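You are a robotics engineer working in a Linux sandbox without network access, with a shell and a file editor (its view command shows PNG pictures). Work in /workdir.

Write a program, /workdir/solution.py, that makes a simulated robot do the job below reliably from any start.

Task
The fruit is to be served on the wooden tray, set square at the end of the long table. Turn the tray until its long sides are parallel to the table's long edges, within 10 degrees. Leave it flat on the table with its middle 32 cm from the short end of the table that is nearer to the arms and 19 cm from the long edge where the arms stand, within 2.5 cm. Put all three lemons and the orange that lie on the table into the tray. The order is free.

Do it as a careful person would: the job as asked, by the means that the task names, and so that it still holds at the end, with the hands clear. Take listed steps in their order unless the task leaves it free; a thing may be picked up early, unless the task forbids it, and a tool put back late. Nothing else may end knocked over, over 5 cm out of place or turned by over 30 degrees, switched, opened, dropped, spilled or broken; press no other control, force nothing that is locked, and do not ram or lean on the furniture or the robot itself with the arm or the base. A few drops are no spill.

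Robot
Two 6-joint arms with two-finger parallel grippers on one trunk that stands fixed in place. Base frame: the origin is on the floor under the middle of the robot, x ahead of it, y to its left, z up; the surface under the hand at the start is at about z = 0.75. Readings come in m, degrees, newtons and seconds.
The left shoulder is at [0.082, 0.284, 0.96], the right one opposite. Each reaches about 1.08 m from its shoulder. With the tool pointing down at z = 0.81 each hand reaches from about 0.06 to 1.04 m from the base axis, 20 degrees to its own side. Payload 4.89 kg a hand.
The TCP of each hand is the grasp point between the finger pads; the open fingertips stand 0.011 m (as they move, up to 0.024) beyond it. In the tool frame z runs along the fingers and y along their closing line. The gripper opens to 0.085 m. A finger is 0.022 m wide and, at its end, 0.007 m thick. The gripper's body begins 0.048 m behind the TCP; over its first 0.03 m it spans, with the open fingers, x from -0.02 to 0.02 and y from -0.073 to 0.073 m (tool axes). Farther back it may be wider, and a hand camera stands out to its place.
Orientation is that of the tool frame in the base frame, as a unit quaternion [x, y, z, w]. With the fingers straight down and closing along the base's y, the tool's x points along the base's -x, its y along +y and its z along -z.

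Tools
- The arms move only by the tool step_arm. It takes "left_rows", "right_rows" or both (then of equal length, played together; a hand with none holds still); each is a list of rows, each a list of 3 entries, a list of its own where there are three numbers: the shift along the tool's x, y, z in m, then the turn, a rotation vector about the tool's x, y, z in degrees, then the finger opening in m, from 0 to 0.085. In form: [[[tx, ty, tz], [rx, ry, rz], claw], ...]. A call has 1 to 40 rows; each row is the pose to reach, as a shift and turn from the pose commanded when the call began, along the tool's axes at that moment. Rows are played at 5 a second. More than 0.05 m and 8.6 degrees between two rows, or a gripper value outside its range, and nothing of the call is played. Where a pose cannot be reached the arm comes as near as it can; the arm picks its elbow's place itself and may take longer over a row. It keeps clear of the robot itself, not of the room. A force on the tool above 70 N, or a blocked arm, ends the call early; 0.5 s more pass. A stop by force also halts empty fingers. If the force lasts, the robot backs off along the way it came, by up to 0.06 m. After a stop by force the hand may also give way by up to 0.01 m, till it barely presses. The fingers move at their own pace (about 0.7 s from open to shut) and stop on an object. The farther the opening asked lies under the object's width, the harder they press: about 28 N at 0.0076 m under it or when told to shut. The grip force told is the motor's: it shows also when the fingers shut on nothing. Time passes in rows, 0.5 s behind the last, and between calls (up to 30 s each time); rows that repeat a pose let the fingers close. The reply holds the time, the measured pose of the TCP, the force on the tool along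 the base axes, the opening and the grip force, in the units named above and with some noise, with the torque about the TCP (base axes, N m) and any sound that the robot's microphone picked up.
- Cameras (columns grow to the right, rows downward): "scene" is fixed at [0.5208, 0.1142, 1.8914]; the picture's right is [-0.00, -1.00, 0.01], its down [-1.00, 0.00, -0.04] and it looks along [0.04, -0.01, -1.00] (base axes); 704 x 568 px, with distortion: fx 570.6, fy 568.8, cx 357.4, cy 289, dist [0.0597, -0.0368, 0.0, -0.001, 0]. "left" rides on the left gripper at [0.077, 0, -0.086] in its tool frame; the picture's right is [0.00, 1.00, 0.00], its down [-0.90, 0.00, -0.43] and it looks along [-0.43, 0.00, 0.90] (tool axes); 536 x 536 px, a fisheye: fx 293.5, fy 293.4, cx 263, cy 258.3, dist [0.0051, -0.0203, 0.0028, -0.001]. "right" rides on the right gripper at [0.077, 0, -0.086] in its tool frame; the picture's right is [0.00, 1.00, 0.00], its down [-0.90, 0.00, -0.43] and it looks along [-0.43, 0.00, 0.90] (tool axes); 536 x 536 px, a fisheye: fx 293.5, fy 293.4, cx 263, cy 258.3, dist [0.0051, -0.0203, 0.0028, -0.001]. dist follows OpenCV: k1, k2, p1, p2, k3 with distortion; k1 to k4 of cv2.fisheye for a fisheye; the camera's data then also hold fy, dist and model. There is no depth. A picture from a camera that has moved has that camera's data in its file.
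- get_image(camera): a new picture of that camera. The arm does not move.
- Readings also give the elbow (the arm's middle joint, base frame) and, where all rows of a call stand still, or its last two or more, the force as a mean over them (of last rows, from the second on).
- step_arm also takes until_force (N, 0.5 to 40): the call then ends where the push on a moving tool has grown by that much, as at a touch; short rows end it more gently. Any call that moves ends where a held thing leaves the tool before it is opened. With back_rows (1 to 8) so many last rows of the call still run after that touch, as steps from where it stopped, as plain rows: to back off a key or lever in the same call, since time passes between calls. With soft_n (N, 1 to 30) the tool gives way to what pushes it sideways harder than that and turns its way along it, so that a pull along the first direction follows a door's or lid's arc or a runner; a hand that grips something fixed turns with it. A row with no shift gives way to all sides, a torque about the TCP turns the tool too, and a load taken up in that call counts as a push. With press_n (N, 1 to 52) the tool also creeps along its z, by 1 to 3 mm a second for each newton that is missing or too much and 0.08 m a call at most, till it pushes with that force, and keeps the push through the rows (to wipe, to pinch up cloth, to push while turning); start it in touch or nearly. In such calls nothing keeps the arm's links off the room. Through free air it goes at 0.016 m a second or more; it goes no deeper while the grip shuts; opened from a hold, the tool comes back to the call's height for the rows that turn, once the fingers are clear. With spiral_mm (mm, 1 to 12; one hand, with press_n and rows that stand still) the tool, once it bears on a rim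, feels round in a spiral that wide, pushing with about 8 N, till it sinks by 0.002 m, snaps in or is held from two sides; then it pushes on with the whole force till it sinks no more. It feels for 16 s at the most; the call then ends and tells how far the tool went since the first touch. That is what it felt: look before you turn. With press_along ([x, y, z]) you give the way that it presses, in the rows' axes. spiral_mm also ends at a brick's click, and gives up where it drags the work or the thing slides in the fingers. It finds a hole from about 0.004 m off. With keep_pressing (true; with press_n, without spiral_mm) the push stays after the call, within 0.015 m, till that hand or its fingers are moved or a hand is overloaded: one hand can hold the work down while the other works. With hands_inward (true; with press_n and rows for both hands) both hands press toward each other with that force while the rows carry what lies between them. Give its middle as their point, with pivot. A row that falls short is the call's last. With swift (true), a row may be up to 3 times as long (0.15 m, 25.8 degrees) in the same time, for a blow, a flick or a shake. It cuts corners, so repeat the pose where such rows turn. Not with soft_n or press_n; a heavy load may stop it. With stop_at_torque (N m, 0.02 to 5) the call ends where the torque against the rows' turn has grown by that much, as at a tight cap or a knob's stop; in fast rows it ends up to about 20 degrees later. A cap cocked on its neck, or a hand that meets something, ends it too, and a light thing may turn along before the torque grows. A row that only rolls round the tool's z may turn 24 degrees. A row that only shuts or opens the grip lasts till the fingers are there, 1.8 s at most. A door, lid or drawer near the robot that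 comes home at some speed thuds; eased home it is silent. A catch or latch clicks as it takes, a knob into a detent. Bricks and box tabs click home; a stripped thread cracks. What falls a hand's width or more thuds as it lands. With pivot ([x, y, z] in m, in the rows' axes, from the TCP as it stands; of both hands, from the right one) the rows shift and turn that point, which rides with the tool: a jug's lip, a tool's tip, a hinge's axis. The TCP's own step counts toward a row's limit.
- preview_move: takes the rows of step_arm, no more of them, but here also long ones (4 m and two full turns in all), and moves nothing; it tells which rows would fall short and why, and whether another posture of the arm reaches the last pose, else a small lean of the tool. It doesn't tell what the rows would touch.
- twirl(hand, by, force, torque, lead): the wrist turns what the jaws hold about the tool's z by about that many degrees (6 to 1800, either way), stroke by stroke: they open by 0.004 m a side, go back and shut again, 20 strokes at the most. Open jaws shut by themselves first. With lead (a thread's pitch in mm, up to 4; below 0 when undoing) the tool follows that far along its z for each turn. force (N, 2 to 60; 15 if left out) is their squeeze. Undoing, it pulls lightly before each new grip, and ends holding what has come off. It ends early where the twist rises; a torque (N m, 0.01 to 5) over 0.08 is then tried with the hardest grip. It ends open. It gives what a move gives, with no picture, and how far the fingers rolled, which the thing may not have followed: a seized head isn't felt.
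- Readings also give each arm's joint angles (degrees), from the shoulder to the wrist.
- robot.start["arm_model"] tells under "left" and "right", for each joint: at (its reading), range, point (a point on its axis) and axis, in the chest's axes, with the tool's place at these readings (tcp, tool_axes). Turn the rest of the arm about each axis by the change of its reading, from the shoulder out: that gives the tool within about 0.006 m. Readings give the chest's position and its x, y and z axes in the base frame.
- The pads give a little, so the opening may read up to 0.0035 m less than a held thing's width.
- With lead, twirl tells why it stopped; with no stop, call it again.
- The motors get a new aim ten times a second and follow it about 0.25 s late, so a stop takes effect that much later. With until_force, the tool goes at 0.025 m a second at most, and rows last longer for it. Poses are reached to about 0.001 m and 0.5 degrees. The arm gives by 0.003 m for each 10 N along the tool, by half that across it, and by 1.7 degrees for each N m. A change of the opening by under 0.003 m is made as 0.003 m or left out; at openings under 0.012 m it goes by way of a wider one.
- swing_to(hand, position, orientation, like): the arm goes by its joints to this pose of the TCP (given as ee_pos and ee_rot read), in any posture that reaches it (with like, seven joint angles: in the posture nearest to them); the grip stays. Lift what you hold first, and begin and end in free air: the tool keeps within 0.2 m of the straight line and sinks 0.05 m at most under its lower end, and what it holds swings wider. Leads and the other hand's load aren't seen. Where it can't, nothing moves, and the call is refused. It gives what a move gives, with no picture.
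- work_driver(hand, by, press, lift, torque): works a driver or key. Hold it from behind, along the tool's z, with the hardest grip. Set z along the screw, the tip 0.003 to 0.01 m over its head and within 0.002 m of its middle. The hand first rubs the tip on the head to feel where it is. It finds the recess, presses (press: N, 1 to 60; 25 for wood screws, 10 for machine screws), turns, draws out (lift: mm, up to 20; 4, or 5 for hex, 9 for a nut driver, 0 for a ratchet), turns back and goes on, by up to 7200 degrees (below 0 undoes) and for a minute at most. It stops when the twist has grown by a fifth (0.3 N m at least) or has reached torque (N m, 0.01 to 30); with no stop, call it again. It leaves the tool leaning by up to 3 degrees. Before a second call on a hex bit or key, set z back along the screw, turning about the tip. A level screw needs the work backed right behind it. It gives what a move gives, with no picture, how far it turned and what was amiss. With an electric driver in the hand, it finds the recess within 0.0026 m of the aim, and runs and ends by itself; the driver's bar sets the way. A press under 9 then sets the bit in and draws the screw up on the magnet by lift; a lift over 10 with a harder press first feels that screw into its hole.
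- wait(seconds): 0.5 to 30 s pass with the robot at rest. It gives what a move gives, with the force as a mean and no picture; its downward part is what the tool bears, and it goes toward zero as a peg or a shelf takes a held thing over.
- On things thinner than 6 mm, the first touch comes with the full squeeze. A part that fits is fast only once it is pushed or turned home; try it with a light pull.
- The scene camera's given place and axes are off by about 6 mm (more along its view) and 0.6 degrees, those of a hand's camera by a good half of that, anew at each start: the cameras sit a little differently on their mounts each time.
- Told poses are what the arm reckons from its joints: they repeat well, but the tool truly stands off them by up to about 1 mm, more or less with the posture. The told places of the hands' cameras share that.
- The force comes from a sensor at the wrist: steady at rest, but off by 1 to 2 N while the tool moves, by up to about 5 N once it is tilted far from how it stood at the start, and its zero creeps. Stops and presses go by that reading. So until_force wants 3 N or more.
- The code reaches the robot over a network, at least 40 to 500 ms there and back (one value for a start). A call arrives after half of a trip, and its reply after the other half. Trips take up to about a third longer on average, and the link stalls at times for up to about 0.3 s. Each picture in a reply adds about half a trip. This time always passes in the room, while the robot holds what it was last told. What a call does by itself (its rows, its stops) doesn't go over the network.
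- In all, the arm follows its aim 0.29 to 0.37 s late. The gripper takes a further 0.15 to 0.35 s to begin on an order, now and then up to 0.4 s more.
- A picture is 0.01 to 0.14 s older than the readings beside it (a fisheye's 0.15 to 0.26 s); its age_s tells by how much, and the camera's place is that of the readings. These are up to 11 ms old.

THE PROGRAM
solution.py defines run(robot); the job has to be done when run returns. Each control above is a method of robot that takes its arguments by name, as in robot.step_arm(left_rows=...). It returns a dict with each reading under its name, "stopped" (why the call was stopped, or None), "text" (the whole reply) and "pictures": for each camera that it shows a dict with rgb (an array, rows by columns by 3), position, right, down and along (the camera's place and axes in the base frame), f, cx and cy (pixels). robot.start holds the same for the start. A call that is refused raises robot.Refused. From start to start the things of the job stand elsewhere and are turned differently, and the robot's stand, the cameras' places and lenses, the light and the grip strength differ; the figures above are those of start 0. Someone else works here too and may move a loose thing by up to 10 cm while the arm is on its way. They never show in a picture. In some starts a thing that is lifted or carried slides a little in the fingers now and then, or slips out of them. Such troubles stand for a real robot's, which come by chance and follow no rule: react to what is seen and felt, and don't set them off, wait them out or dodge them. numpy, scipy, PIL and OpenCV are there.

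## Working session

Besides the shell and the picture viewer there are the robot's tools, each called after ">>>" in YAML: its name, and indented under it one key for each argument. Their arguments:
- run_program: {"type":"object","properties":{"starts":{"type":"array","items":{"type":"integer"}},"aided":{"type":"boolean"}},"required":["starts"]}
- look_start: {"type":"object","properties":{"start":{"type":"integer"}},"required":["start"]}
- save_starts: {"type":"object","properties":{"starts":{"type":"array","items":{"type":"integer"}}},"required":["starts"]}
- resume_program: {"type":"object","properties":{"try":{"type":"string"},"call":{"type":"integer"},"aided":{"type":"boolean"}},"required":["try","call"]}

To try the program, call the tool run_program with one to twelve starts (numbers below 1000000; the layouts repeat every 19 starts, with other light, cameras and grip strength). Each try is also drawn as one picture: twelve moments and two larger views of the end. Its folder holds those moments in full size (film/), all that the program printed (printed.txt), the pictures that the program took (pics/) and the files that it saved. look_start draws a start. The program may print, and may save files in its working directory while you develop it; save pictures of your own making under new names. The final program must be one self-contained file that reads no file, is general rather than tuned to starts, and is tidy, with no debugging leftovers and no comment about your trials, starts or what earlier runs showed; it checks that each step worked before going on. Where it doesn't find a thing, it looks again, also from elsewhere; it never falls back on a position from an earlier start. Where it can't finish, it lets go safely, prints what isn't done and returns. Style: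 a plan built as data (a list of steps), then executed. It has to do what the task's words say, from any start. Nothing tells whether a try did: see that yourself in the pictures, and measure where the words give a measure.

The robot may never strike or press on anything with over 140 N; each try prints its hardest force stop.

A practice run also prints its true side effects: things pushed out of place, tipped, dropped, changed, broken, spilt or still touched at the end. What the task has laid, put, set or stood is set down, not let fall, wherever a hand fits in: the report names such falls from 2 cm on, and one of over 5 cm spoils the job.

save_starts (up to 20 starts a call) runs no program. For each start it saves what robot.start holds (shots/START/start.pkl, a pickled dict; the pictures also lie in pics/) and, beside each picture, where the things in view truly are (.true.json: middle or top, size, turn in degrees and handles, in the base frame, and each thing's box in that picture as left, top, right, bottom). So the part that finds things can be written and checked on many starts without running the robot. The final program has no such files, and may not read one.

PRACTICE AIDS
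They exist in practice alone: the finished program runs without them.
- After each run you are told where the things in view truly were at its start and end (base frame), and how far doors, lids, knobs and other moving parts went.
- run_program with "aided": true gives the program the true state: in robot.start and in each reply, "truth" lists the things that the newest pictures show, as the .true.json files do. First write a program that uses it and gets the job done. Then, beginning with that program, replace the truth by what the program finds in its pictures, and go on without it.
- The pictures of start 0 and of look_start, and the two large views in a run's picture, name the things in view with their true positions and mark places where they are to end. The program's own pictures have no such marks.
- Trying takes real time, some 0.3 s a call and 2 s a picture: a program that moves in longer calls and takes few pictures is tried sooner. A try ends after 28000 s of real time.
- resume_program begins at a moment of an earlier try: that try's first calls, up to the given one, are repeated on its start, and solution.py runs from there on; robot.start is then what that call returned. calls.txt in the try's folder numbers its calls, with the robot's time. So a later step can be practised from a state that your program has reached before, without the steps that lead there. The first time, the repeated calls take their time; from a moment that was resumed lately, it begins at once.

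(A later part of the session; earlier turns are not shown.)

```bash
cd /workdir; cat dev/p3_arm.py dev/p4_room.py
```

```text
# ---------------------------------------------------------------- the robot's shape

# A pose of a hand is (x, y, z, heading, tilt): the fingers point down, are swung
# forward by the tilt and then round the vertical by the heading.

def pose_at(position, heading=0.0, tilt=0.0):
    return np.array([*position, heading, tilt])


def tool_axes(poses):
    return Rotation.from_euler("ZY", poses[..., 3:] * [1, -1]).as_matrix() @ np.diag([-1.0, 1.0, -1.0])


def backed_off(poses, distance):
    """The poses drawn back along the fingers."""
    return np.concatenate([poses[..., :3] - distance * tool_axes(poses)[..., 2], poses[..., 3:]], -1)


def raised(poses, height):
    return poses + [0, 0, height, 0, 0]


def read_pose(reading, hand):
    _, across, ahead = Rotation.from_quat(reading[hand + "_ee_rot"]).as_matrix().T
    heading = np.arctan2(-across[0], across[1])
    return pose_at(reading[hand + "_ee_pos"], heading, np.arctan2(ahead @ np.cross(across, UP), -ahead[2]))


def fingertip(gap):
    """How far the fingertips stand beyond the TCP at this opening."""
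    return 0.0243 - 0.057 * (1 - np.cos(np.arcsin(gap / 0.114 - 0.094)))


def hand_balls(gap):
    """Balls (x, y, z, radius) in the tool frame that cover the fingers, the body and the camera."""
    tip, inner = fingertip(gap), gap / 2
    finger = np.array([[0.006, inner + 0.004, tip - 0.005, 0.006], [-0.006, inner + 0.004, tip - 0.005, 0.006],
                       [0, inner + 0.008, tip - 0.022, 0.012], [0, inner + 0.014, tip - 0.041, 0.017],
                       [0, 0.03 + 0.52 * inner, -0.056, 0.022], [0, 0.03 + 0.25 * inner, -0.08, 0.027]])
    body = [[0, 0, -0.1, 0.042], [0, 0, -0.13, 0.044], [0, 0, -0.165, 0.044], [0, 0, -0.2, 0.046],
            [0, 0, -0.242, 0.056], [0, 0, -0.27, 0.046], [0.082, 0, -0.098, 0.024], [0.06, 0, -0.125, 0.024]]
    return np.vstack([finger, finger * [1, -1, 1, 1], body])


FINGER_BALLS = 12


class Arm:
    """Where an arm's links are for given poses of its tool, with the elbow up."""

    def __init__(self, start, hand):
        model = start["arm_model"][hand]
        points, hinge = np.array(model["point"]), np.array(model["axis"][1])
        self.shoulder = np.array(start["chest position"]) + np.append(points[0, :2], points[1, 2])
        self.upper, self.fore = (np.linalg.norm(np.cross(points[b] - points[a], hinge)) for a, b in ((1, 3), (3, 4)))
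        self.aside = (points[5] - points[0]) @ hinge
        to_tcp, tool_z = np.array(model["tcp"]) - points[5], np.array(model["axis"][6])
        self.hand_length = abs(to_tcp @ tool_z)
        self.wrist_length = np.linalg.norm(np.cross(to_tcp, tool_z))

    def balls(self, poses, hand):
        """For a row of poses and the hand's balls: all centres, their radii, and which poses are in easy reach."""
        position, axes = poses[:, :3], tool_axes(poses)
        wrist = position - self.hand_length * axes[:, :, 2]
        out = wrist - self.shoulder
        swing = np.arctan2(out[:, 1], out[:, 0]) - np.arcsin(np.clip(self.aside / np.hypot(*out[:, :2].T), -1, 1))
        hinge = np.column_stack([-np.sin(swing), np.cos(swing), 0 * swing])
        link = unit(np.cross(axes[:, :, 2], hinge))
        knuckle = wrist - self.wrist_length * link
        fore_end = knuckle - self.aside * hinge
        span = np.linalg.norm(fore_end - self.shoulder, axis=1, keepdims=True)
        way = (fore_end - self.shoulder) / span
        ahead = np.minimum((span ** 2 + self.upper ** 2 - self.fore ** 2) / (2 * span), self.upper)
        elbow = self.shoulder + ahead * way + np.sqrt(self.upper ** 2 - ahead ** 2) * np.cross(way, hinge)
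        links = [(wrist + knuckle) / 2, knuckle, knuckle - 0.025 * link, (knuckle + fore_end) / 2,
                 fore_end, fore_end - 0.15 * self.aside * hinge]
        links += [fore_end + share * (elbow - fore_end) for share in np.arange(1, 7) / 6]
        centres = np.concatenate([position[:, None] + np.einsum("nij,kj->nki", axes, hand[:, :3]),
                                  np.stack(links, 1)], 1)
        radii = np.concatenate([hand[:, 3], [0.048, 0.056, 0.046, 0.048, 0.056, 0.046], np.full(6, 0.05)])
        easy = ((span[:, 0] < self.upper + self.fore - 0.012) & (span[:, 0] > 0.22)
                & ((link * axes[:, :, 0]).sum(1) < np.cos(np.radians(25))))
        return centres, radii, easy

    def reaches(self, poses):
        return self.balls(poses, hand_balls(OPEN))[2]

    def within_reach(self, pose):
        """The pose, drawn toward the shoulder as far as needed."""
        poses = pose + np.outer(np.arange(0, 0.3, 0.01), np.append(unit(self.shoulder[:2] - pose[:2]), [0, 0, 0]))
        return poses[self.reaches(poses).argmax()]

    def body(self, pose, gap):
        centres, radii, _ = self.balls(pose[None], hand_balls(gap))
        return np.column_stack([centres[0], radii])


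# ---------------------------------------------------------------- what stands in the way

Post = namedtuple("Post", "x y radius height")


def find_vase(views, table):
    """The vase, or None. Its glass hardly shows, but the dark stems meet on its axis in every view."""
    points = to_base(table, grid(np.arange(0, 0.55, 0.004), np.arange(-1.2, 0, 0.004), np.arange(0.04, 0.14, 0.01)))
    agreed, count = np.ones(points.shape[:3]), np.zeros(points.shape[:3])
    for view in views:
        shade = np.clip(40 * view.light + 180, 0, 255).astype(np.uint8)
        dark = (shade + 14.0 < cv2.medianBlur(shade, 41)) & (view.red < 0.02)
        stems, seen = view.sample(ndimage.uniform_filter(dark.astype(np.float32), 5), points)
        agreed, count = np.where(seen, np.minimum(agreed, stems), agreed), count + seen
    score = ndimage.gaussian_filter((agreed * (count >= 3)).mean(2), 2)
    x, y, _ = points[np.unravel_index(score.argmax(), score.shape)][0]
    return Post(x, y, VASE_RADIUS, VASE_HEIGHT) if score.max() > 0.02 else None


def find_glass(views, table):
    """The glass whose bright rim shows best in these views, or None."""
    cell = 0.003
    ridges = [np.clip((view.light - cv2.GaussianBlur(view.light, (0, 0), 1.5)) / 0.02, -1, 1) for view in views]
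    span = np.hypot(*np.meshgrid(*[np.arange(-26, 27) * cell] * 2))
    best, glass = 0.1, None
    for height in np.arange(0.08, 0.2, 0.004):
        plane = to_base(table, grid(np.arange(0, 0.55, cell), np.arange(-1, 0, cell), [height])[:, :, 0])
        values, seen = np.moveaxis([view.sample(ridge, plane) for view, ridge in zip(views, ridges)], 1, 0)
        pooled = (values * seen).sum(0) / np.maximum(seen.sum(0), 2)
        for radius in np.arange(0.03, 0.058, cell):
            on, off = (np.exp(-((np.abs(span - radius) - aside) / 0.002) ** 2) for aside in (0, 0.007))
            score = np.sqrt(radius) * cv2.filter2D(pooled, -1, on / on.sum() - off / off.sum(),
                                                   borderType=cv2.BORDER_CONSTANT)
            if score.max() > best:
                x, y, _ = plane[np.unravel_index(score.argmax(), score.shape)]
                best, glass = score.max(), Post(x, y, radius + 0.001, height)
    return glass


def carve(views, masks, points, solid):
    """Of the points marked solid, those that several views see, and all of them within their masks."""
    solid, count = solid.copy(), np.zeros(solid.shape)
    for view, mask in zip(views, masks):
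        hit, seen = view.sample(ndimage.maximum_filter(mask, 3), points[solid])
        count[solid] += seen
        solid[solid] = ~seen | (hit > 0.5)
    return solid & (count >= 3)


def largest_piece(solid):
    labels, _ = ndimage.label(solid, np.ones((3, 3, 3)))
    return solid & (labels == np.bincount(labels[solid], minlength=1).argmax())


def find_chair(views, table, tray):
    """Two opposite corners, in the table's frame, of a block round the chair back at the near edge, or None."""
    local = grid(np.arange(-0.12, -0.005, 0.005), np.arange(-1.2, 0, 0.005), np.arange(0.005, 0.11, 0.005))
    points = to_base(table, local)
    chair = local[largest_piece(carve(views, [view.wood() for view in views], points, ~over_tray(tray, points, 0.03)))]
    return (chair.min(0) - 0.01, chair.max(0) + [0, 0.01, 0.01]) if len(chair) > 100 else None


class Leaves:
    """The distance to a bunch in a vase: what is green or dark in all views, and all that is above it."""

    CELL = 0.01

    def __init__(self, views, vase):
        across = np.arange(-0.36, 0.361, self.CELL)
        points = grid(vase.x + across, vase.y + across, TABLE_Z + np.arange(0, 0.7, self.CELL))
        self.corner = points[0, 0, 0]
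        aside, height = np.hypot(points[..., 0] - vase.x, points[..., 1] - vase.y), points[..., 2] - TABLE_Z
        solid = carve(views, [view.leaves() for view in views], points, (aside < 0.26) & (height > 0.12) & (height < 0.34))
        bunch = np.maximum.accumulate(largest_piece(solid | (aside < np.minimum(height - 0.1, 0.11))), axis=2)
        self.field = ndimage.distance_transform_edt(~bunch) * self.CELL

    def distance(self, points):
        where = np.moveaxis((points - self.corner) / self.CELL, -1, 0)
        return ndimage.map_coordinates(self.field, where, order=1, mode="nearest")


def beyond(*excess):
    """The signed distance to a block, from how far a point is beyond each of its faces."""
    return np.sqrt(sum(np.maximum(e, 0) ** 2 for e in excess)) + np.minimum(np.max(excess, axis=0), 0)


def fruit_balls(fruit):
    reach = (FRUIT_STRETCH[fruit.kind] - 1) * fruit.radius * np.array([np.cos(fruit.heading), np.sin(fruit.heading), 0])
    return np.array([[*(fruit.centre + side * reach), fruit.radius] for side in (-1, 1)])


class Room:
    """All that a hand has to keep clear of. Beyond the fruit, the table is taken to be full of tall things."""

    def __init__(self, table, tray, fruit, posts, leaves, chair):
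        self.table, self.tray, self.fruit = table, tray, fruit
        self.posts, self.leaves, self.chair = posts, leaves, chair
        places = [to_frame(table, one.centre)[:2] * [1, -1] + [0.08, 0.12] for one in fruit if one.whole]
        self.bare_width, self.bare_length = np.max(places + [[0.45, 0.7]], axis=0)

    def vague_distance(self, points):
        """How far points are from leaves and from where unseen things may stand."""
        x, y, z = np.moveaxis(to_frame(self.table, points), -1, 0)
        clutter = beyond(np.minimum(self.bare_width - x, self.bare_length + y), BARE_MARGIN - x, z - CLUTTER_HEIGHT)
        return np.minimum(clutter, self.leaves.distance(points)) if self.leaves else clutter

    def gap_beside_tray(self, frame):
        """The gap that the tray would leave in this frame to the nearest glass or vase."""
        return min([1.0] + [beyond(*np.abs(to_frame(frame, [post.x, post.y, 0])[:2]) - TRAY_HALF) - post.radius
                            for post in self.posts])

    def distances(self, points, balls):
        """How far points are from what they may pass over, and from what stands up."""
        local = to_frame(self.table, points)
        z = local[..., 2]
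        u, v = np.moveaxis(np.abs(to_frame(self.tray, points)[..., :2]) - TRAY_HALF, -1, 0)
        end_height = np.interp(u, [END_FLAT - TRAY_HALF[0], 0], [END_HEIGHT, SIDE_HEIGHT])
        upright = [beyond(u, -u - TRAY_WALL, v, z - SIDE_HEIGHT), beyond(v, -v - TRAY_WALL, u, z - end_height)]
        upright += [beyond(np.linalg.norm(points[..., :2] - post[:2], axis=-1) - post.radius, z - post.height)
                    for post in self.posts]
        upright += [np.linalg.norm(points - ball[:3], axis=-1) - ball[3] for ball in balls]
        if self.chair:
            upright.append(beyond(*np.moveaxis(np.maximum(self.chair[0] - local, local - self.chair[1]), -1, 0)))
        return np.minimum(z, beyond(u, v, z - TRAY_FLOOR)), np.min(upright, axis=0)


# ---------------------------------------------------------------- choosing poses and ways

BLOCKED = 500.0
STAND_OFF, CARRY_HEIGHT = 0.1, 0.015


class Planner:
    """Poses and ways for one hand, with the room and the other arm as they are now."""

    def __init__(self, room, arm, other_arm, but=None):
        self.room, self.arm, self.other_arm = room, arm, other_arm[FINGER_BALLS::2]
        self.others = [fruit for fruit in room.fruit if fruit is not but]

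    def crowding(self, poses, gap, load=None):
        """For each pose: 0 in the clear, about 1 for a part that nearly touches, over BLOCKED if it can't be."""
        hand = hand_balls(gap)
        if load is not None:
            hand = np.vstack([fruit_balls(load._replace(centre=np.zeros(3), heading=0.0)), hand])
        centres, radii, easy = self.arm.balls(poses, hand)
        floor, upright = self.room.distances(centres, [ball for one in self.others for ball in fruit_balls(one)])
        floor[:, :FINGER_BALLS + 2 * (load is not None)] += 0.025
        clear = np.minimum(floor, upright) - radii
        margins = np.where(np.arange(len(radii)) < FINGER_BALLS + 2 * (load is not None), 0.014, 0.026)
        for *centre, radius in self.other_arm:
            clear = np.minimum(clear, np.linalg.norm(centres - centre, axis=-1) - radii - radius - 0.03)
        cost = np.maximum(1 - clear / margins, 0) ** 2 + BLOCKED * np.maximum(-clear / 0.002, 0)
        cost += 1.5 * np.maximum(1 - (self.room.vague_distance(centres) - radii) / 0.045, 0) ** 2
        return cost.sum(1) + 10 * BLOCKED * ~easy

    def grasp(self, fruit):
        """The best pose and opening to take a fruit, and its cost. A lemon is taken across its length."""
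        options = []
        tilts = np.radians([0, 10, 20, 25, 30, 35, 40])
        for heading, play in itertools.product(np.radians(np.arange(-90, 91, 5)), (0.026, 0.014)):
            askew = half_turns_off(heading - fruit.heading) * (fruit.kind == "lemon")
            width = 2 * fruit.radius * np.hypot(np.cos(askew), FRUIT_STRETCH[fruit.kind] * np.sin(askew))
            gap = min(OPEN, width + play)
            tips = fingertip(2 * fruit.radius - 0.005) * np.cos(tilts) + 0.011 * np.sin(tilts)
            poses = np.array([pose_at([*fruit.centre[:2], max(fruit.centre[2], TABLE_Z + tip + 0.004)], heading, tilt)
                              for tip, tilt in zip(tips, tilts)])
            stations = np.concatenate([backed_off(poses, back) for back in (0, 0.02, 0.05, STAND_OFF)])
            costs = [1, 0.5, 0.5, 0.5] @ self.crowding(stations, gap).reshape(4, -1)
            costs += 2.5 * np.sin(askew) ** 2 + 2 * tilts ** 2 + 0.2 * heading ** 2 + 40 * (0.026 + width - gap)
            options.append((costs.min(), poses[costs.argmin()], gap))
        return min(options, key=lambda option: option[0])

    def spot(self, fruit, grasp, gap, side):
        """The best pose to set a fruit down in the tray, toward this hand's side of it, and its cost."""
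        local = grid(np.arange(-0.06, 0.061, 0.03), np.arange(-0.135, 0.136, 0.03), [0.0]).reshape(-1, 3)
        places = to_base(self.room.tray, local) + UP * (grasp[2] - TABLE_Z + TRAY_FLOOR)
        costs = 3 * np.abs(local[:, 1] - 0.06 * side)
        for other in self.others:
            costs += 4 * np.maximum(1 - np.linalg.norm(places - other.centre, axis=1) / 0.13, 0)
        turns = list(itertools.product(np.radians(np.arange(-60, 61, 20)), grasp[4] + np.radians([-20, -10, 0, 10, 20])))
        poses = np.array([pose_at(place, *turn) for turn in turns for place in places])
        costs = (np.tile(costs, len(turns)) + 8 * (poses[:, 4] - grasp[4]) ** 2 + 0.2 * (poses[:, 3] - grasp[3]) ** 2
                 + self.crowding(poses, gap, fruit) + self.crowding(backed_off(poses, STAND_OFF), gap)
                 + self.crowding(raised(poses, 0.06), gap))
        return costs.min(), poses[costs.argmin()]

    def way(self, start, goal, gap, load=None):
        """Poses from start to goal that swerve aside and upward where needed, or None.
        A load is kept low and away from the table's edge."""
        lever = np.array([1, 1, 1, 0.2, 0.2])
        line = np.linspace(start, goal, 2 + int(np.linalg.norm((goal - start) * lever) / 0.015))
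        if load is None and self.crowding(line, gap).max() < 0.05:
            return line
        aside = np.append(unit(np.cross(UP, goal[:3] - start[:3] + [0, 1e-3, 0])), [0, 0])
        swerves, lifts = np.arange(-12, 13) * 0.018, np.r_[np.arange(0, 0.07, 0.008), np.arange(0.08, 0.25, 0.02)]
        nodes = line[:, None, None] + swerves[:, None, None] * aside + lifts[:, None] * np.eye(5)[2]
        index, nodes = np.arange(nodes.size // 5).reshape(nodes.shape[:3]), nodes.reshape(-1, 5)
        crowding = self.crowding(nodes, gap, load)
        toll = 1 + 25 * crowding
        if load is not None:
            inward, _, height = to_frame(self.room.table, nodes[:, :3]).T
            toll += ((height - load.radius) / 0.02) ** 2 + 6 * np.maximum(1 - inward / 0.15, 0) ** 2
        pairs = []
        for shift in itertools.product((0, 1), (-1, 0, 1), (-1, 0, 1)):
            here, there = (tuple(slice(max(0, -k * sign), size - max(0, k * sign))
                                 for k, size in zip(shift, index.shape)) for sign in (1, -1))
            pairs.append([index[here].ravel(), index[there].ravel()])
        a, b = np.concatenate(pairs, 1)
        weights = np.linalg.norm((nodes[a] - nodes[b]) * lever, axis=1) * (toll[a] + toll[b])
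        first, chain = index[0, len(swerves) // 2, 0], [index[-1, len(swerves) // 2, 0]]
        _, before = dijkstra(sparse.csr_matrix((weights, (a, b))), indices=first, return_predecessors=True)
        while chain[-1] != first:
            chain.append(before[chain[-1]])
        if crowding[chain].max() > BLOCKED + crowding[first]:
            return None
        return np.vstack([start, ndimage.gaussian_filter1d(nodes[chain[::-1]], 0.8, axis=0, mode="nearest"), goal])
```

```bash
cd /workdir; cat dev/p5_job.py dev/q_debug.py; cat dev/sumlog.py; ls runs | tail -30
```

```text
# ---------------------------------------------------------------- moving

GRIP, GRIP_STIFFNESS = 10.0, 3000.0  # N, and N for each metre that the fingers are told to close further


class Surprise(Exception):
    """A step did not go as planned."""


class Body:
    """The robot, its latest readings and its plain moves."""

    def __init__(self, robot):
        self.robot, self.now = robot, robot.start
        self.arms = {hand: Arm(robot.start, hand) for hand in HANDS}
        self.opening = dict.fromkeys(HANDS, OPEN)

    def pose(self, hand):
        return read_pose(self.now, hand)

    def gap(self, hand):
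        return float(np.clip(self.now[hand + "_finger_gap"], 0, OPEN))

    def grip(self, hand):
        return self.now[hand + "_grasp_force"]

    def shape(self, hand):
        return self.arms[hand].body(self.pose(hand), self.gap(hand))

    def view(self, camera, picture=None):
        picture = picture or self.robot.get_image(camera=camera)["pictures"][camera]
        return View(camera, picture, np.vstack([self.shape(hand) for hand in HANDS]))

    def _play(self, poses, **options):
        rows = {}
        for hand, run in poses.items():
            turn = Rotation.from_quat(self.now[hand + "_ee_rot"]).inv()
            shifts = turn.apply(run[:, :3] - self.now[hand + "_ee_pos"])
            turns = (turn * Rotation.from_matrix(tool_axes(run))).as_rotvec(degrees=True)
            rows[hand + "_rows"] = [[a.tolist(), b.tolist(), self.opening[hand]] for a, b in zip(shifts, turns)]
        try:
            self.now = self.robot.step_arm(**rows, **options)
        except self.robot.Refused as refusal:
            raise Surprise(f"a move was refused: {refusal}") from refusal
        return self.now["stopped"]

    def follow(self, ways, pace, **options):
        """Move hands together along ways of equally many poses, by pace a row. Returns why it stopped, or None."""
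        ways = {hand: np.vstack([self.pose(hand), way]) for hand, way in ways.items()}
        legs = [np.diff(way, axis=0) for way in ways.values()]
        rows = np.max([np.maximum(np.linalg.norm(leg[:, :3], axis=1) / pace,
                                  np.linalg.norm(leg[:, 3:], axis=1) / np.radians(6)) for leg in legs], axis=0)
        marks = np.r_[0, np.cumsum(rows + 1e-6)]
        times = np.linspace(0, marks[-1], int(marks[-1]) + 2)[1:]
        for part in np.array_split(times, len(times) // 38 + 1):
            part = np.r_[part, part[-1], part[-1]]
            poses = {hand: np.column_stack([np.interp(part, marks, line) for line in way.T]) for hand, way in ways.items()}
            stopped = self._play(poses, **options)
            if stopped:
                return stopped
        return None

    def go(self, ways, pace, **options):
        """The same for a move that has to arrive."""
        stopped = self.follow(ways, pace, **options)
        if stopped:
            raise Surprise(f"a move was stopped: {stopped}")
        for hand, way in ways.items():
            if np.linalg.norm(self.pose(hand)[:3] - way[-1][:3]) > 0.008:
                raise Surprise(f"the {hand} hand fell short")

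    def set_fingers(self, hands, opening):
        self.opening.update(dict.fromkeys(hands, float(opening)))
        rows = {hand + "_rows": [[[0, 0, 0], [0, 0, 0], self.opening[hand]]] * 3 for hand in hands}
        self.now = self.robot.step_arm(**rows)

    def squeeze(self, hand, least):
        """Close the fingers in small steps till they hold firmly. Shutting them outright would crush a fruit."""
        while self.grip(hand) < GRIP and self.opening[hand] > least:
            self.set_fingers([hand], self.opening[hand] - max(0.0032, (1.5 * GRIP - self.grip(hand)) / GRIP_STIFFNESS))

    def rest(self, seconds):
        self.now = self.robot.wait(seconds=seconds)


# ---------------------------------------------------------------- the job's steps

PARKED = {"left": pose_at([0.42, 0.55, 1.08]), "right": pose_at([0.42, -0.5, 1.08])}
SIDE = {"left": 1, "right": -1}
OTHER = {"left": "right", "right": "left"}
FREE_PACE, CARRY_PACE, TRAY_PACE, TOUCH_PACE = 0.04, 0.016, 0.008, 0.002
TRAY_LIFT = 0.01

# Places to look from: the hand, then x, y and z from the tray's middle or the table's corner, heading and tilt.
OVER_TRAY = [("left", -0.06, 0, 0.28, -80, 0), ("left", 0, 0, 0.3, 0, 0), ("left", 0.15, 0.09, 0.28, -40, 0),
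             ("left", 0.08, 0.12, 0.3, 10, 10), ("left", -0.04, 0.05, 0.33, 30, 0)]
OVER_TABLE = [("right", 0.13, -0.62, 0.25, 0, 10), ("right", 0.09, -0.87, 0.25, 20, 30),
              ("right", 0.12, -0.6, 0.25, -30, 35), ("left", 0.22, -0.38, 0.25, -70, 35)]

Load = namedtuple("Load", "hand fruit gap way")


class Job:
    """What is known of the table, and the steps that a plan is made of."""

    def __init__(self, robot):
        self.body, self.gauge = Body(robot), Gauge()
        self.room, self.load = None, None
        self.tray_moves, self.missed = 0, []

    def planner(self, hand, but=None):
        return Planner(self.room, self.body.arms[hand], self.body.shape(OTHER[hand]), but)

    def travel(self, hand, goal):
        """Take an empty hand to a pose. Before the room is known, all ways are high above the table."""
        start = self.body.pose(hand)
        if np.abs(goal - start).max() > 0.01:
            way = self.planner(hand).way(start, goal, self.body.gap(hand)) if self.room else [goal]
            if way is None:
                raise Surprise(f"there is no free way for the {hand} hand")
            self.body.go({hand: way}, FREE_PACE)

    def look_from(self, frame, place):
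        hand, x, y, z, heading, tilt = place
        pose = pose_at(to_base((frame[0], frame[1], 0), [x, y, z]), *np.radians([heading, tilt]))
        self.travel(hand, self.body.arms[hand].within_reach(pose))
        return self.look(hand)

    def look(self, camera):
        return self.gauge.mounted(self.body.view(camera))

    def park(self):
        for hand in HANDS:
            self.travel(hand, PARKED[hand])

    def find_tray(self, views):
        """Fit the tray to these views, wherever it is now. Returns whether it was found."""
        guess = search_tray(views)
        return guess is not None and self.gauge.fit(views, guess)

    def survey(self):
        """Find the tray, the table's corner and what stands on the table."""
        self.park()
        views = [self.look("scene")]
        tray = search_tray(views)
        for y in (0.3, 0.0):
            if tray is None:
                views.append(self.look_from((0, 0), ("left", 0.55, y, 0.35, 0, 0)))
                tray = search_tray(views)
        if tray is None:
            raise Surprise("the tray is not to be seen")
        for count, place in enumerate(OVER_TRAY, 1):
            views.append(self.look_from(tray, place))
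            self.gauge = Gauge()
            table = search_table(views, self.gauge.tray) if count > 2 and self.find_tray(views) else None
            if table is not None:
                break
        else:
            raise Surprise("the table's corner is not to be seen")
        around = []
        for place in OVER_TABLE:
            self.travel(OTHER[place[0]], PARKED[OTHER[place[0]]])
            around.append(self.look_from(table, place))
        self.gauge = Gauge()
        self.gauge.set_table(table)
        if not self.find_tray(views + around):
            raise Surprise("the views of the tray do not agree")
        table, tray = self.gauge.table, self.gauge.tray
        vase, glass = find_vase(around, table), find_glass([views[0]] + around[2:], table)
        self.room = Room(table, tray, find_fruit(views + around, tray, table), [post for post in (vase, glass) if post],
                         vase and Leaves([views[0]] + around, vase), find_chair(views + around, table, tray))
        log("survey", np.round(DBG, 2), np.round(table, 4), np.round(self.gauge.tray, 4), np.round(self.room.posts, 3).tolist(), self.room.chair and np.round(self.room.chair, 2).tolist())  # DBG

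    def look_over(self):
        """Find the tray and all fruit anew, from more places if some are missing."""
        if self.room is None:
            self.survey()
        self.travel("right", PARKED["right"])
        views = [self.look_from(self.room.tray, place) for place in OVER_TRAY[:2]]
        self.travel("left", PARKED["left"])
        views.append(self.look("scene"))
        if not self.find_tray(views):
            raise Surprise("the tray is not to be seen")
        for place in OVER_TABLE + [None]:
            fruit = find_fruit(views, self.gauge.tray, self.gauge.table)
            self.room.table, self.room.tray, self.room.fruit = self.gauge.table, self.gauge.tray, fruit
            if place is None or all(sum(one.kind == kind and one.whole for one in fruit) >= count
                                    for kind, count in WANTED.items()):
                break
            self.travel(OTHER[place[0]], PARKED[OTHER[place[0]]])
            views.append(self.look_from(self.room.table, place))
        log("look", np.round(self.room.tray, 4), np.round(self.tray_goal(), 4), [(f.kind[0], np.round(f.centre[:2], 3).tolist(), int(f.whole)) for f in fruit])  # DBG

    def tray_goal(self):
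        """The tray's frame when it is set: square, or as near to that as leaves a gap to what stands beside it."""
        table = self.room.table
        inward, along = np.array([FROM_EDGE, FROM_END]) - HEM_ALLOWANCE
        x, y, _ = to_base(table, [inward, -along, 0])
        frames = [np.array([x, y, table[2] + turn]) for turn in np.radians(np.arange(-4, 4.1, 0.5))]
        return max(frames, key=lambda frame: min(self.room.gap_beside_tray(frame), 0.015) - 0.01 * abs(frame[2] - table[2]))

    def tray_way(self):
        """Frames from the tray to its goal, the two shifts and the turn timed so that it touches nothing."""
        start, goal = self.room.tray, self.tray_goal()
        ways = [start + np.linspace(0, 1, 16)[:, None] ** powers * (goal - start)
                for powers in itertools.product((1, 0.4, 2.5), repeat=3)]
        return max(ways, key=lambda way: sum(min(self.room.gap_beside_tray(frame), 0.012) for frame in way))

    def tray_is_set(self):
        off = self.room.tray - self.tray_goal()
        return np.hypot(*off[:2]) < 0.002 + 0.0015 * min(self.tray_moves, 4) and abs(off[2]) < np.radians(3)

    def in_trays_way(self, fruit):
        """Whether the tray, or the fingers on its ends, would sweep over this fruit."""
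        x, y = np.abs([to_frame(frame, fruit.centre)[:2] for frame in self.tray_way()]).T
        clear = np.minimum(beyond(x - TRAY_HALF[0], y - TRAY_HALF[1]), beyond(x - 0.012, y - TRAY_HALF[1] - 0.028))
        return clear.min() < FRUIT_STRETCH[fruit.kind] * fruit.radius + 0.006

    def tray_shift(self, views):
        """Note where these views show the tray. Returns how far that is from where it was, or None if they don't."""
        before = self.room.tray
        if not (self.find_tray(views) or self.gauge.fit(views, before)):
            return None
        self.room.tray = self.gauge.tray
        log(" see tray", np.round(self.room.tray, 4))  # DBG
        return np.linalg.norm((self.room.tray - before) * [1, 1, TRAY_HALF[1]])

    def tray_grips(self):
        """For each hand its pose on an end of the tray, tilted no more than its reach calls for."""
        grips = {}
        for hand, side in SIDE.items():
            for tilt in np.radians([0, 10, 20, 30]):
                poses = np.array([pose_at(to_base(frame, [0, side * (TRAY_HALF[1] - TRAY_WALL / 2), 0.05]), frame[2], tilt)
                                  for frame in self.tray_way()])
                if self.body.arms[hand].reaches(np.vstack([poses, raised(poses, 0.08)])).all():
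                    break
            grips[hand] = poses[0]
        return grips

    def grip_tray(self):
        """Pinch both ends of the tray, after a last look from just above them."""
        self.body.set_fingers(HANDS, 0.044)
        for hand, grip in self.tray_grips().items():
            self.travel(hand, raised(grip, 0.08))
        shift = self.tray_shift([self.look(camera) for camera in CAMERAS])
        if shift is None or shift > 0.015:
            raise Surprise("the tray is not where it was")
        self.body.go({hand: [raised(grip, 0.05), grip] for hand, grip in self.tray_grips().items()}, 0.005, until_force=5)
        self.body.set_fingers(HANDS, 0)
        self.check_tray_held()

    def check_tray_held(self):
        log(" tray", [(self.body.gap(h), self.body.now[h + "_ft_force"]) for h in HANDS])  # DBG
        if not all(0.005 < self.body.gap(hand) < 0.025 for hand in HANDS):
            raise Surprise("the fingers do not hold the tray's ends")

    def move_tray(self):
        """Lift the held tray just clear of the cloth, turn and carry it to its place, and set it down."""
        tray, frames, ways = self.room.tray, self.tray_way(), {}
        for hand in HANDS:
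            pose = self.body.pose(hand)
            ways[hand] = np.array([pose_at(to_base(frame, to_frame(tray, pose[:3])), pose[3] + frame[2] - tray[2], pose[4])
                                   for frame in frames])
        self.tray_moves += 1
        self.body.go({hand: raised(way, TRAY_LIFT) for hand, way in ways.items()}, TRAY_PACE)
        self.check_tray_held()
        self.body.follow({hand: way[-1:] for hand, way in ways.items()}, TOUCH_PACE, until_force=5)
        for hand in HANDS:
            self.lower(hand, TRAY_LIFT)
        self.room.tray = frames[-1]
        self.check_tray_held()

    def release_tray(self):
        self.body.set_fingers(HANDS, 0.03)
        self.body.go({hand: [raised(self.body.pose(hand), 0.08)] for hand in HANDS}, CARRY_PACE)
        self.body.set_fingers(HANDS, OPEN)

    def choose_grasp(self, fruit, hands):
        """The hand, its pose and opening to take a fruit, and its pose to set the fruit down."""
        options = []
        for hand in hands:
            parked = self.body.arms[OTHER[hand]].body(PARKED[OTHER[hand]], OPEN)
            planner = Planner(self.room, self.body.arms[hand], parked, fruit)
            cost, grasp, gap = planner.grasp(fruit)
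            more, spot = planner.spot(fruit, grasp, gap, SIDE[hand])
            options.append((cost + more, hand, grasp, gap, spot))
        cost, *best = min(options, key=lambda option: option[0])
        log(" grasp", fruit.kind, np.round(fruit.centre, 3), round(fruit.radius, 4), round(np.degrees(fruit.heading)), np.round([o[0] for o in options], 1), best[0], round(best[2], 3), np.round(np.degrees(best[1][3:])), np.round(best[3][:2], 2), np.round(np.degrees(best[3][3:])))  # DBG
        if cost > BLOCKED:
            raise Surprise(f"there is no room to take the {fruit.kind}")
        return best

    def look_closely(self, hand, fruit):
        """The fruit as the hand's camera sees it from nearby. It and the tray have to be where they were."""
        view = self.look(hand)
        if (self.tray_shift([self.look("scene"), view]) or 0) > 0.015:
            raise Surprise("the tray has been moved")
        closer = None
        for one in find_fruit([view], self.room.tray, self.room.table):
            if one.kind == fruit.kind and np.linalg.norm(one.centre - fruit.centre) < 0.025:
                closer = one
            elif one.whole and all(np.linalg.norm(one.centre - other.centre) > 0.025 for other in self.room.fruit):
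                self.room.fruit.append(one)
        if closer is None:
            raise Surprise(f"the {fruit.kind} is not where it was")
        log(" close", np.round(closer.centre, 4), round(closer.radius, 4), round(np.degrees(closer.heading)), closer.whole)  # DBG
        self.room.fruit = [closer if one is fruit else one for one in self.room.fruit]
        return closer

    def pick(self, fruit):
        """Take a fruit from the table."""
        self.missed.append(fruit.centre)
        hand, grasp, gap, spot = self.choose_grasp(fruit, HANDS)
        self.travel(OTHER[hand], PARKED[OTHER[hand]])
        self.travel(hand, backed_off(grasp, STAND_OFF))
        fruit = self.look_closely(hand, fruit)
        hand, grasp, gap, spot = self.choose_grasp(fruit, [hand])
        way = self.planner(hand, fruit).way(raised(grasp, CARRY_HEIGHT), raised(spot, CARRY_HEIGHT), 2 * fruit.radius, fruit)
        if way is None:
            raise Surprise(f"there is no free way to carry the {fruit.kind}")
        self.body.opening[hand] = gap
        self.travel(hand, backed_off(grasp, STAND_OFF))
        self.body.go({hand: [backed_off(grasp, 0.07), grasp]}, 0.005, until_force=5)
        self.look(hand)  # DBG
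        self.body.set_fingers([hand], min(gap, 2 * fruit.radius * FRUIT_STRETCH[fruit.kind]))
        self.load = Load(hand, fruit, gap, way)
        self.check_fruit_held()

    def check_fruit_held(self):
        hand, fruit, _, _ = self.load
        self.body.squeeze(hand, 1.2 * fruit.radius)
        log(" held", self.body.grip(hand), round(self.body.opening[hand], 4), self.body.gap(hand), self.body.now[hand + "_ft_force"], np.round(self.body.pose(hand)[:3], 3))  # DBG
        if self.body.grip(hand) < GRIP:
            raise Surprise(f"the {fruit.kind} is not in the fingers")

    def carry(self):
        """Bring the held fruit low over the table to its spot in the tray."""
        self.body.go({self.load.hand: self.load.way}, CARRY_PACE)
        self.check_fruit_held()

    def lower(self, hand, depth):
        return self.body.follow({hand: [raised(self.body.pose(hand), -depth)]}, TOUCH_PACE, until_force=3.5)

    def set_down(self):
        """Lower the held fruit till it bears on the tray, then let go."""
        hand, fruit, gap, _ = self.load
        touched = self.lower(hand, CARRY_HEIGHT + 0.015)
        self.check_fruit_held()
        if not touched:
            raise Surprise(f"the {fruit.kind} found nothing to rest on")
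        pose = self.body.pose(hand)
        self.body.set_fingers([hand], min(OPEN, max(gap, self.body.gap(hand) + 0.015)))
        self.load = None
        self.missed.pop()
        served = fruit._replace(centre=pose[:3], heading=pose[3], in_tray=True)
        self.room.fruit = [served if one is fruit else one for one in self.room.fruit]
        self.body.go({hand: [backed_off(pose, STAND_OFF)]}, CARRY_PACE)
        self.body.set_fingers([hand], OPEN)

    def let_go(self):
        """Set down whatever is still held where it is, and draw the hands back."""
        self.body.rest(1.0)
        for hand in HANDS:
            if self.body.grip(hand) > 2 and self.body.gap(hand) > 0.004:
                self.lower(hand, self.body.pose(hand)[2] - TABLE_Z - 0.02)
                self.body.set_fingers([hand], min(OPEN, self.body.gap(hand) + 0.018))
        self.load = None
        for hand in HANDS:
            pose = self.body.pose(hand)
            if pose[2] < TABLE_Z + 0.12:
                self.body.follow({hand: [backed_off(pose, TABLE_Z + 0.13 - pose[2])]}, CARRY_PACE)
        self.body.set_fingers(HANDS, OPEN)

    def left_undone(self):
        if self.room is None:
            return ["nothing was moved, since the tray and the table were not found"]
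        undone = [] if self.tray_is_set() else ["the tray is not set at its place"]
        for kind, count in WANTED.items():
            served = sum(fruit.kind == kind and fruit.in_tray for fruit in self.room.fruit)
            if served < count:
                undone.append(f"{count - served} of {count} {kind}s not in the tray")
        return undone


# ---------------------------------------------------------------- the plan

Step = namedtuple("Step", "action arguments", defaults=[()])
ROUNDS = 12


def make_plan(job):
    """The steps that are left: fruit in the tray's way, then the tray, then the fruit from near to far."""
    room = job.room
    corner = to_base(room.tray, [-TRAY_HALF[0], -TRAY_HALF[1], 0])
    lying = sorted((fruit for fruit in room.fruit if not fruit.in_tray),
                   key=lambda fruit: np.linalg.norm(fruit.centre - corner)
                   + sum(np.linalg.norm(fruit.centre - place) < 0.02 for place in job.missed))
    tray_steps = []
    if not job.tray_is_set():
        lying = [fruit for fruit in lying if job.in_trays_way(fruit)]
        tray_steps = [Step(job.grip_tray), Step(job.move_tray), Step(job.release_tray)]
    fruit_steps = [step for fruit in lying for step in (Step(job.pick, [fruit]), Step(job.carry), Step(job.set_down))]
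    return fruit_steps + tray_steps


def run(robot):
    job = Job(robot)
    for rounds_left in reversed(range(ROUNDS)):
        try:
            job.let_go()
            job.look_over()
            plan = make_plan(job) if rounds_left else []
            for step in plan:
                step.action(*step.arguments)
            if not plan:
                break
        except Surprise as surprise:
            print(f"Looking again, as {surprise}.")
    try:
        job.let_go()
        job.park()
    except Surprise as surprise:
        print(f"The hands are not parked, as {surprise}.")
    undone = job.left_undone()
    print("Not done: " + "; ".join(undone) + "." if undone else "The tray is set and the fruit is served.")


_CLOCK = [0.0]
def log(*a):
    with open("log.txt", "a") as f:
        print(f"{_CLOCK[0]:6.1f}", *a, file=f)

class _Spy:
    def __init__(self, robot):
        self._r, self.start, self.Refused, self._seen, self._n = robot, robot.start, robot.Refused, {}, 0
        self._note(robot.start)
    def _note(self, r):
        _CLOCK[0] = r.get("time", _CLOCK[0])
        if r.get("stopped"): log("   STOP", r["stopped"].replace("the force on the tool changed by as much as was asked; the commanded pose now lies on the row's line, as far along as the tool got", "touch"), r["left_ft_force"], r["right_ft_force"])
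        for line in r.get("text", "").splitlines():
            if any(w in line.lower() for w in ("sound", "thud", "heard", "click")): log("   TEXT", line[:200])
        truth = r.get("truth") or []
        if isinstance(truth, dict): truth = [t for v in truth.values() for t in (v if isinstance(v, list) else [v])]
        for t in truth:
            p = t.get("centre")
            if p is None: continue
            old = self._seen.setdefault(t["name"], [])
            if old and _CLOCK[0] > 0 and t["name"] in ("lemon", "orange", "wooden tray", "glass vase", "half burnt candle", "tied ruscus bunch") and min(np.linalg.norm(np.subtract(p, q)) for q in old) > 0.004: log("   MOVED", t["name"], np.round(p, 3), t.get("yaw"))
            old.append(p)
    def __getattr__(self, name):
        def call(**kw):
            r = getattr(self._r, name)(**kw)
            self._n += 1
            self._note(r)
            return r
        return call

_run, _print = run, print
def print(*a, **k):
    _print(*a, **k)
    if not k: log("PRINT", *a)
def run(robot):
    _run(_Spy(robot))
import re,glob,sys
for f in sorted(glob.glob(f'/workdir/runs/{sys.argv[1]}*/log.txt')):
    L=open(f).read().splitlines();o=[]
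    H=[l for l in L if l.split()[1]=='held']
    for a,b,c in zip(H[::3],H[1::3],H[2::3]):
        g=lambda l:float(l.split()[2]);z=lambda l:float(re.findall(r'[-\d.]+',l)[-1])
        o.append(f'{g(a):.0f}/{g(b):.0f}:{(z(c)-z(a))*1000:.0f}')
    T=[re.findall(r'([-\d.]+)\]\)',l) for l in L if ' tray [(' in l][1::3]
    print(f.split('/')[-2],*o,T,[l[:90] for l in L if ('STOP' in l and 'touch' not in l) or 'TEXT' in l])
004_start30
005_start38
006_start38
007_start38
007_start39
007_start40
008_start38
008_start40
009_start40
010_start40
011_start40
011_start41
011_start42
011_start43
012_start43
012_start44
012_start45
012_start46
012_start47
012_start48
012_start49
012_start50
013_start51
013_start52
013_start53
013_start54
013_start55
013_start56
013_start57
013_start58
```

```bash
cd /workdir; python dev/sumlog.py 013; grep -h "PRINT" runs/013_*/log.txt; cat runs/013_start55/log.txt | cut -c1-220
```

```text
013_start51 11/10:11 18/18:9 17/18:12 11/17:10 [['-0.3', '-5.0']] []
013_start52 14/14:9 14/12:10 10/16:9 14/13:9 [['-6.4', '-3.9']] []
013_start53 16/16:9 17/17:9 14/13:9 14/14:9 [['-4.7', '-3.3']] []
013_start54 13/13:9 11/10:9 16/15:9 11/12:10 [['-4.8', '-4.4']] []
013_start55 19/19:9 22/21:9 23/22:9 16/16:12 [['-6.0', '-4.2']] []
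013_start56 12/13:9 12/11:9 14/14:9 16/15:9 [['-6.0', '-4.3']] [' 178.1    STOP stopped in row 3 (right hand): the held thing left the tool; the commanded ']
013_start57 17/18:9 16/17:9 18/19:9 18/18:13 [['-5.6', '-4.2']] []
013_start58 12/11:8 15/15:10 12/11:9 10/16:10 [['-4.8', '-4.7']] []
 293.6 PRINT The tray is set and the fruit is served.
 346.7 PRINT The tray is set and the fruit is served.
 311.9 PRINT The tray is set and the fruit is served.
 299.5 PRINT The tray is set and the fruit is served.
 298.2 PRINT The tray is set and the fruit is served.
 289.5 PRINT The tray is set and the fruit is served.
 286.4 PRINT The tray is set and the fruit is served.
 333.6 PRINT The tray is set and the fruit is served.
  41.2 survey [0.29 0.36 0.01] [ 0.4957  0.527  -0.001 ] [ 0.6873  0.3094 -0.2988] [[0.859, -0.261, 0.061, 0.19], [0.876, 0.04, 0.049, 0.136]] [[-0.06, -0.9, -0.0], [-0.02, -0.72, 0.06]]
  54.9 look [ 0.6874  0.31   -0.2991] [ 0.6703  0.225  -0.0705] [('l', [0.659, -0.09], 1), ('o', [0.849, -0.141], 1), ('l', [0.569, -0.28], 1), ('l', [0.763, -0.263], 1)]
  65.4  see tray [ 0.6868  0.3091 -0.2959]
  72.8  tray [(0.0107, [1.4, 6.5, -0.2]), (0.0107, [-2.6, -4.4, -0.2])]
  76.8  tray [(0.0107, [1.3, 5.3, -6.0]), (0.0107, [-1.8, -5.0, -4.2])]
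  80.6    STOP stopped in row 5 (left hand): touch [1.6, 3.2, -1.4] [-0.2, -0.4, -2.1]
  81.7    STOP stopped in row 3 (right hand): touch [0.0, 1.3, -1.3] [-1.3, -0.1, -0.5]
  81.7  tray [(0.0107, [0.0, 1.3, -1.3]), (0.0107, [-1.3, -0.1, -0.5])]
 107.2 look [ 0.6704  0.2246 -0.0707] [ 0.67    0.2252 -0.0709] [('l', [0.659, -0.089], 1), ('o', [0.849, -0.141], 1), ('l', [0.569, -0.281], 1), ('l', [0.764, -0.264], 1)]
 107.2  grasp lemon [ 0.659 -0.089  0.775] 0.0253 285 [0.5 0.5] left 0.077 [-70.  10.] [0.62 0.3 ] [-60.  10.]
 112.8  see tray [ 0.6702  0.2236 -0.0683]
 112.8  close [ 0.6591 -0.0885  0.7756] 0.0256 100 True
 112.8  grasp lemon [ 0.659 -0.089  0.776] 0.0256 100 [0.5] left 0.077 [-75.  10.] [0.62 0.3 ] [-60.  10.]
 131.3  held 19.3 0.0448 0.0487 [0.3, 0.0, 1.4] [ 0.658 -0.088  0.778]
 139.8  held 19.4 0.0448 0.0487 [0.3, -0.9, -1.1] [0.618 0.302 0.801]
 142.5    STOP stopped in row 10 (left hand): touch [0.3, -0.6, 0.1] [-0.3, 0.2, 0.0]
 142.5  held 19.3 0.0448 0.0487 [0.3, -0.6, 0.1] [0.618 0.303 0.787]
 148.8  grasp lemon [ 0.569 -0.281  0.779] 0.0291 270 [0.6 0.5] right 0.084 [-85.   0.] [0.67 0.18] [-60.   0.]
 156.7  see tray [ 0.6703  0.2243 -0.0708]
 156.7  close [ 0.5703 -0.2807  0.7786] 0.0286 90 True
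 156.7  grasp lemon [ 0.57  -0.281  0.779] 0.0286 90 [0.5] right 0.083 [-85.   0.] [0.67 0.18] [-60.   0.]
 176.4  held 21.6 0.048 0.0528 [-0.5, -0.2, 2.1] [ 0.571 -0.281  0.779]
 184.5  held 21.4 0.048 0.0528 [-0.4, -0.6, -1.9] [0.667 0.179 0.806]
 187.6    STOP stopped in row 12 (right hand): touch [0.9, -0.6, 0.5] [-0.8, 0.1, 0.3]
 187.6  held 21.3 0.048 0.0528 [-0.8, 0.1, 0.3] [0.668 0.179 0.788]
 193.5  grasp lemon [ 0.764 -0.264  0.775] 0.0251 320 [1.5 2. ] left 0.078 [-20.  35.] [0.74 0.29] [-40.  35.]
 204.4  see tray [ 0.6702  0.2242 -0.0718]
 204.4  close [ 0.7657 -0.2638  0.7757] 0.0257 145 True
 204.4  grasp lemon [ 0.766 -0.264  0.776] 0.0257 145 [1.4] left 0.079 [-20.  35.] [0.74 0.29] [-40.  35.]
 222.1  held 23.2 0.0453 0.0499 [0.5, 1.1, -0.1] [ 0.766 -0.264  0.779]
 232.2  held 21.9 0.0453 0.0499 [0.9, -0.4, -1.6] [0.737 0.295 0.802]
 234.8    STOP stopped in row 10 (left hand): touch [0.9, -0.8, -0.3] [-0.2, 0.2, -0.5]
 234.8  held 22.1 0.0453 0.0499 [0.9, -0.8, -0.3] [0.738 0.295 0.788]
 241.3  grasp orange [ 0.849 -0.141  0.784] 0.0345 0 [2.5 2.4] right 0.085 [-25.  40.] [0.72 0.09] [-20.  40.]
 249.7  see tray [ 0.6704  0.2242 -0.0708]
 249.7  close [ 0.8507 -0.14    0.7847] 0.0347 0 True
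 249.7  grasp orange [ 0.851 -0.14   0.785] 0.0347 0 [2.4] right 0.085 [-25.  40.] [0.72 0.09] [-20.  40.]
 261.4  held 16.4 0.0612 0.0647 [0.8, 0.0, 1.9] [ 0.851 -0.14   0.784]
 266.9  held 16.1 0.0612 0.0647 [1.5, -0.4, -0.2] [0.722 0.086 0.811]
 269.6    STOP stopped in row 11 (right hand): touch [0.6, 0.3, 0.3] [1.1, 0.0, 2.4]
 269.6  held 16.5 0.0612 0.0647 [1.1, 0.0, 2.4] [0.722 0.086 0.796]
 294.8 look [ 0.6705  0.2244 -0.0698] [ 0.6701  0.2252 -0.0699] [('l', [0.617, 0.303], 1), ('l', [0.668, 0.179], 1), ('l', [0.735, 0.295], 1), ('o', [0.719, 0.089], 1)]
 298.2 PRINT The tray is set and the fruit is served.
```

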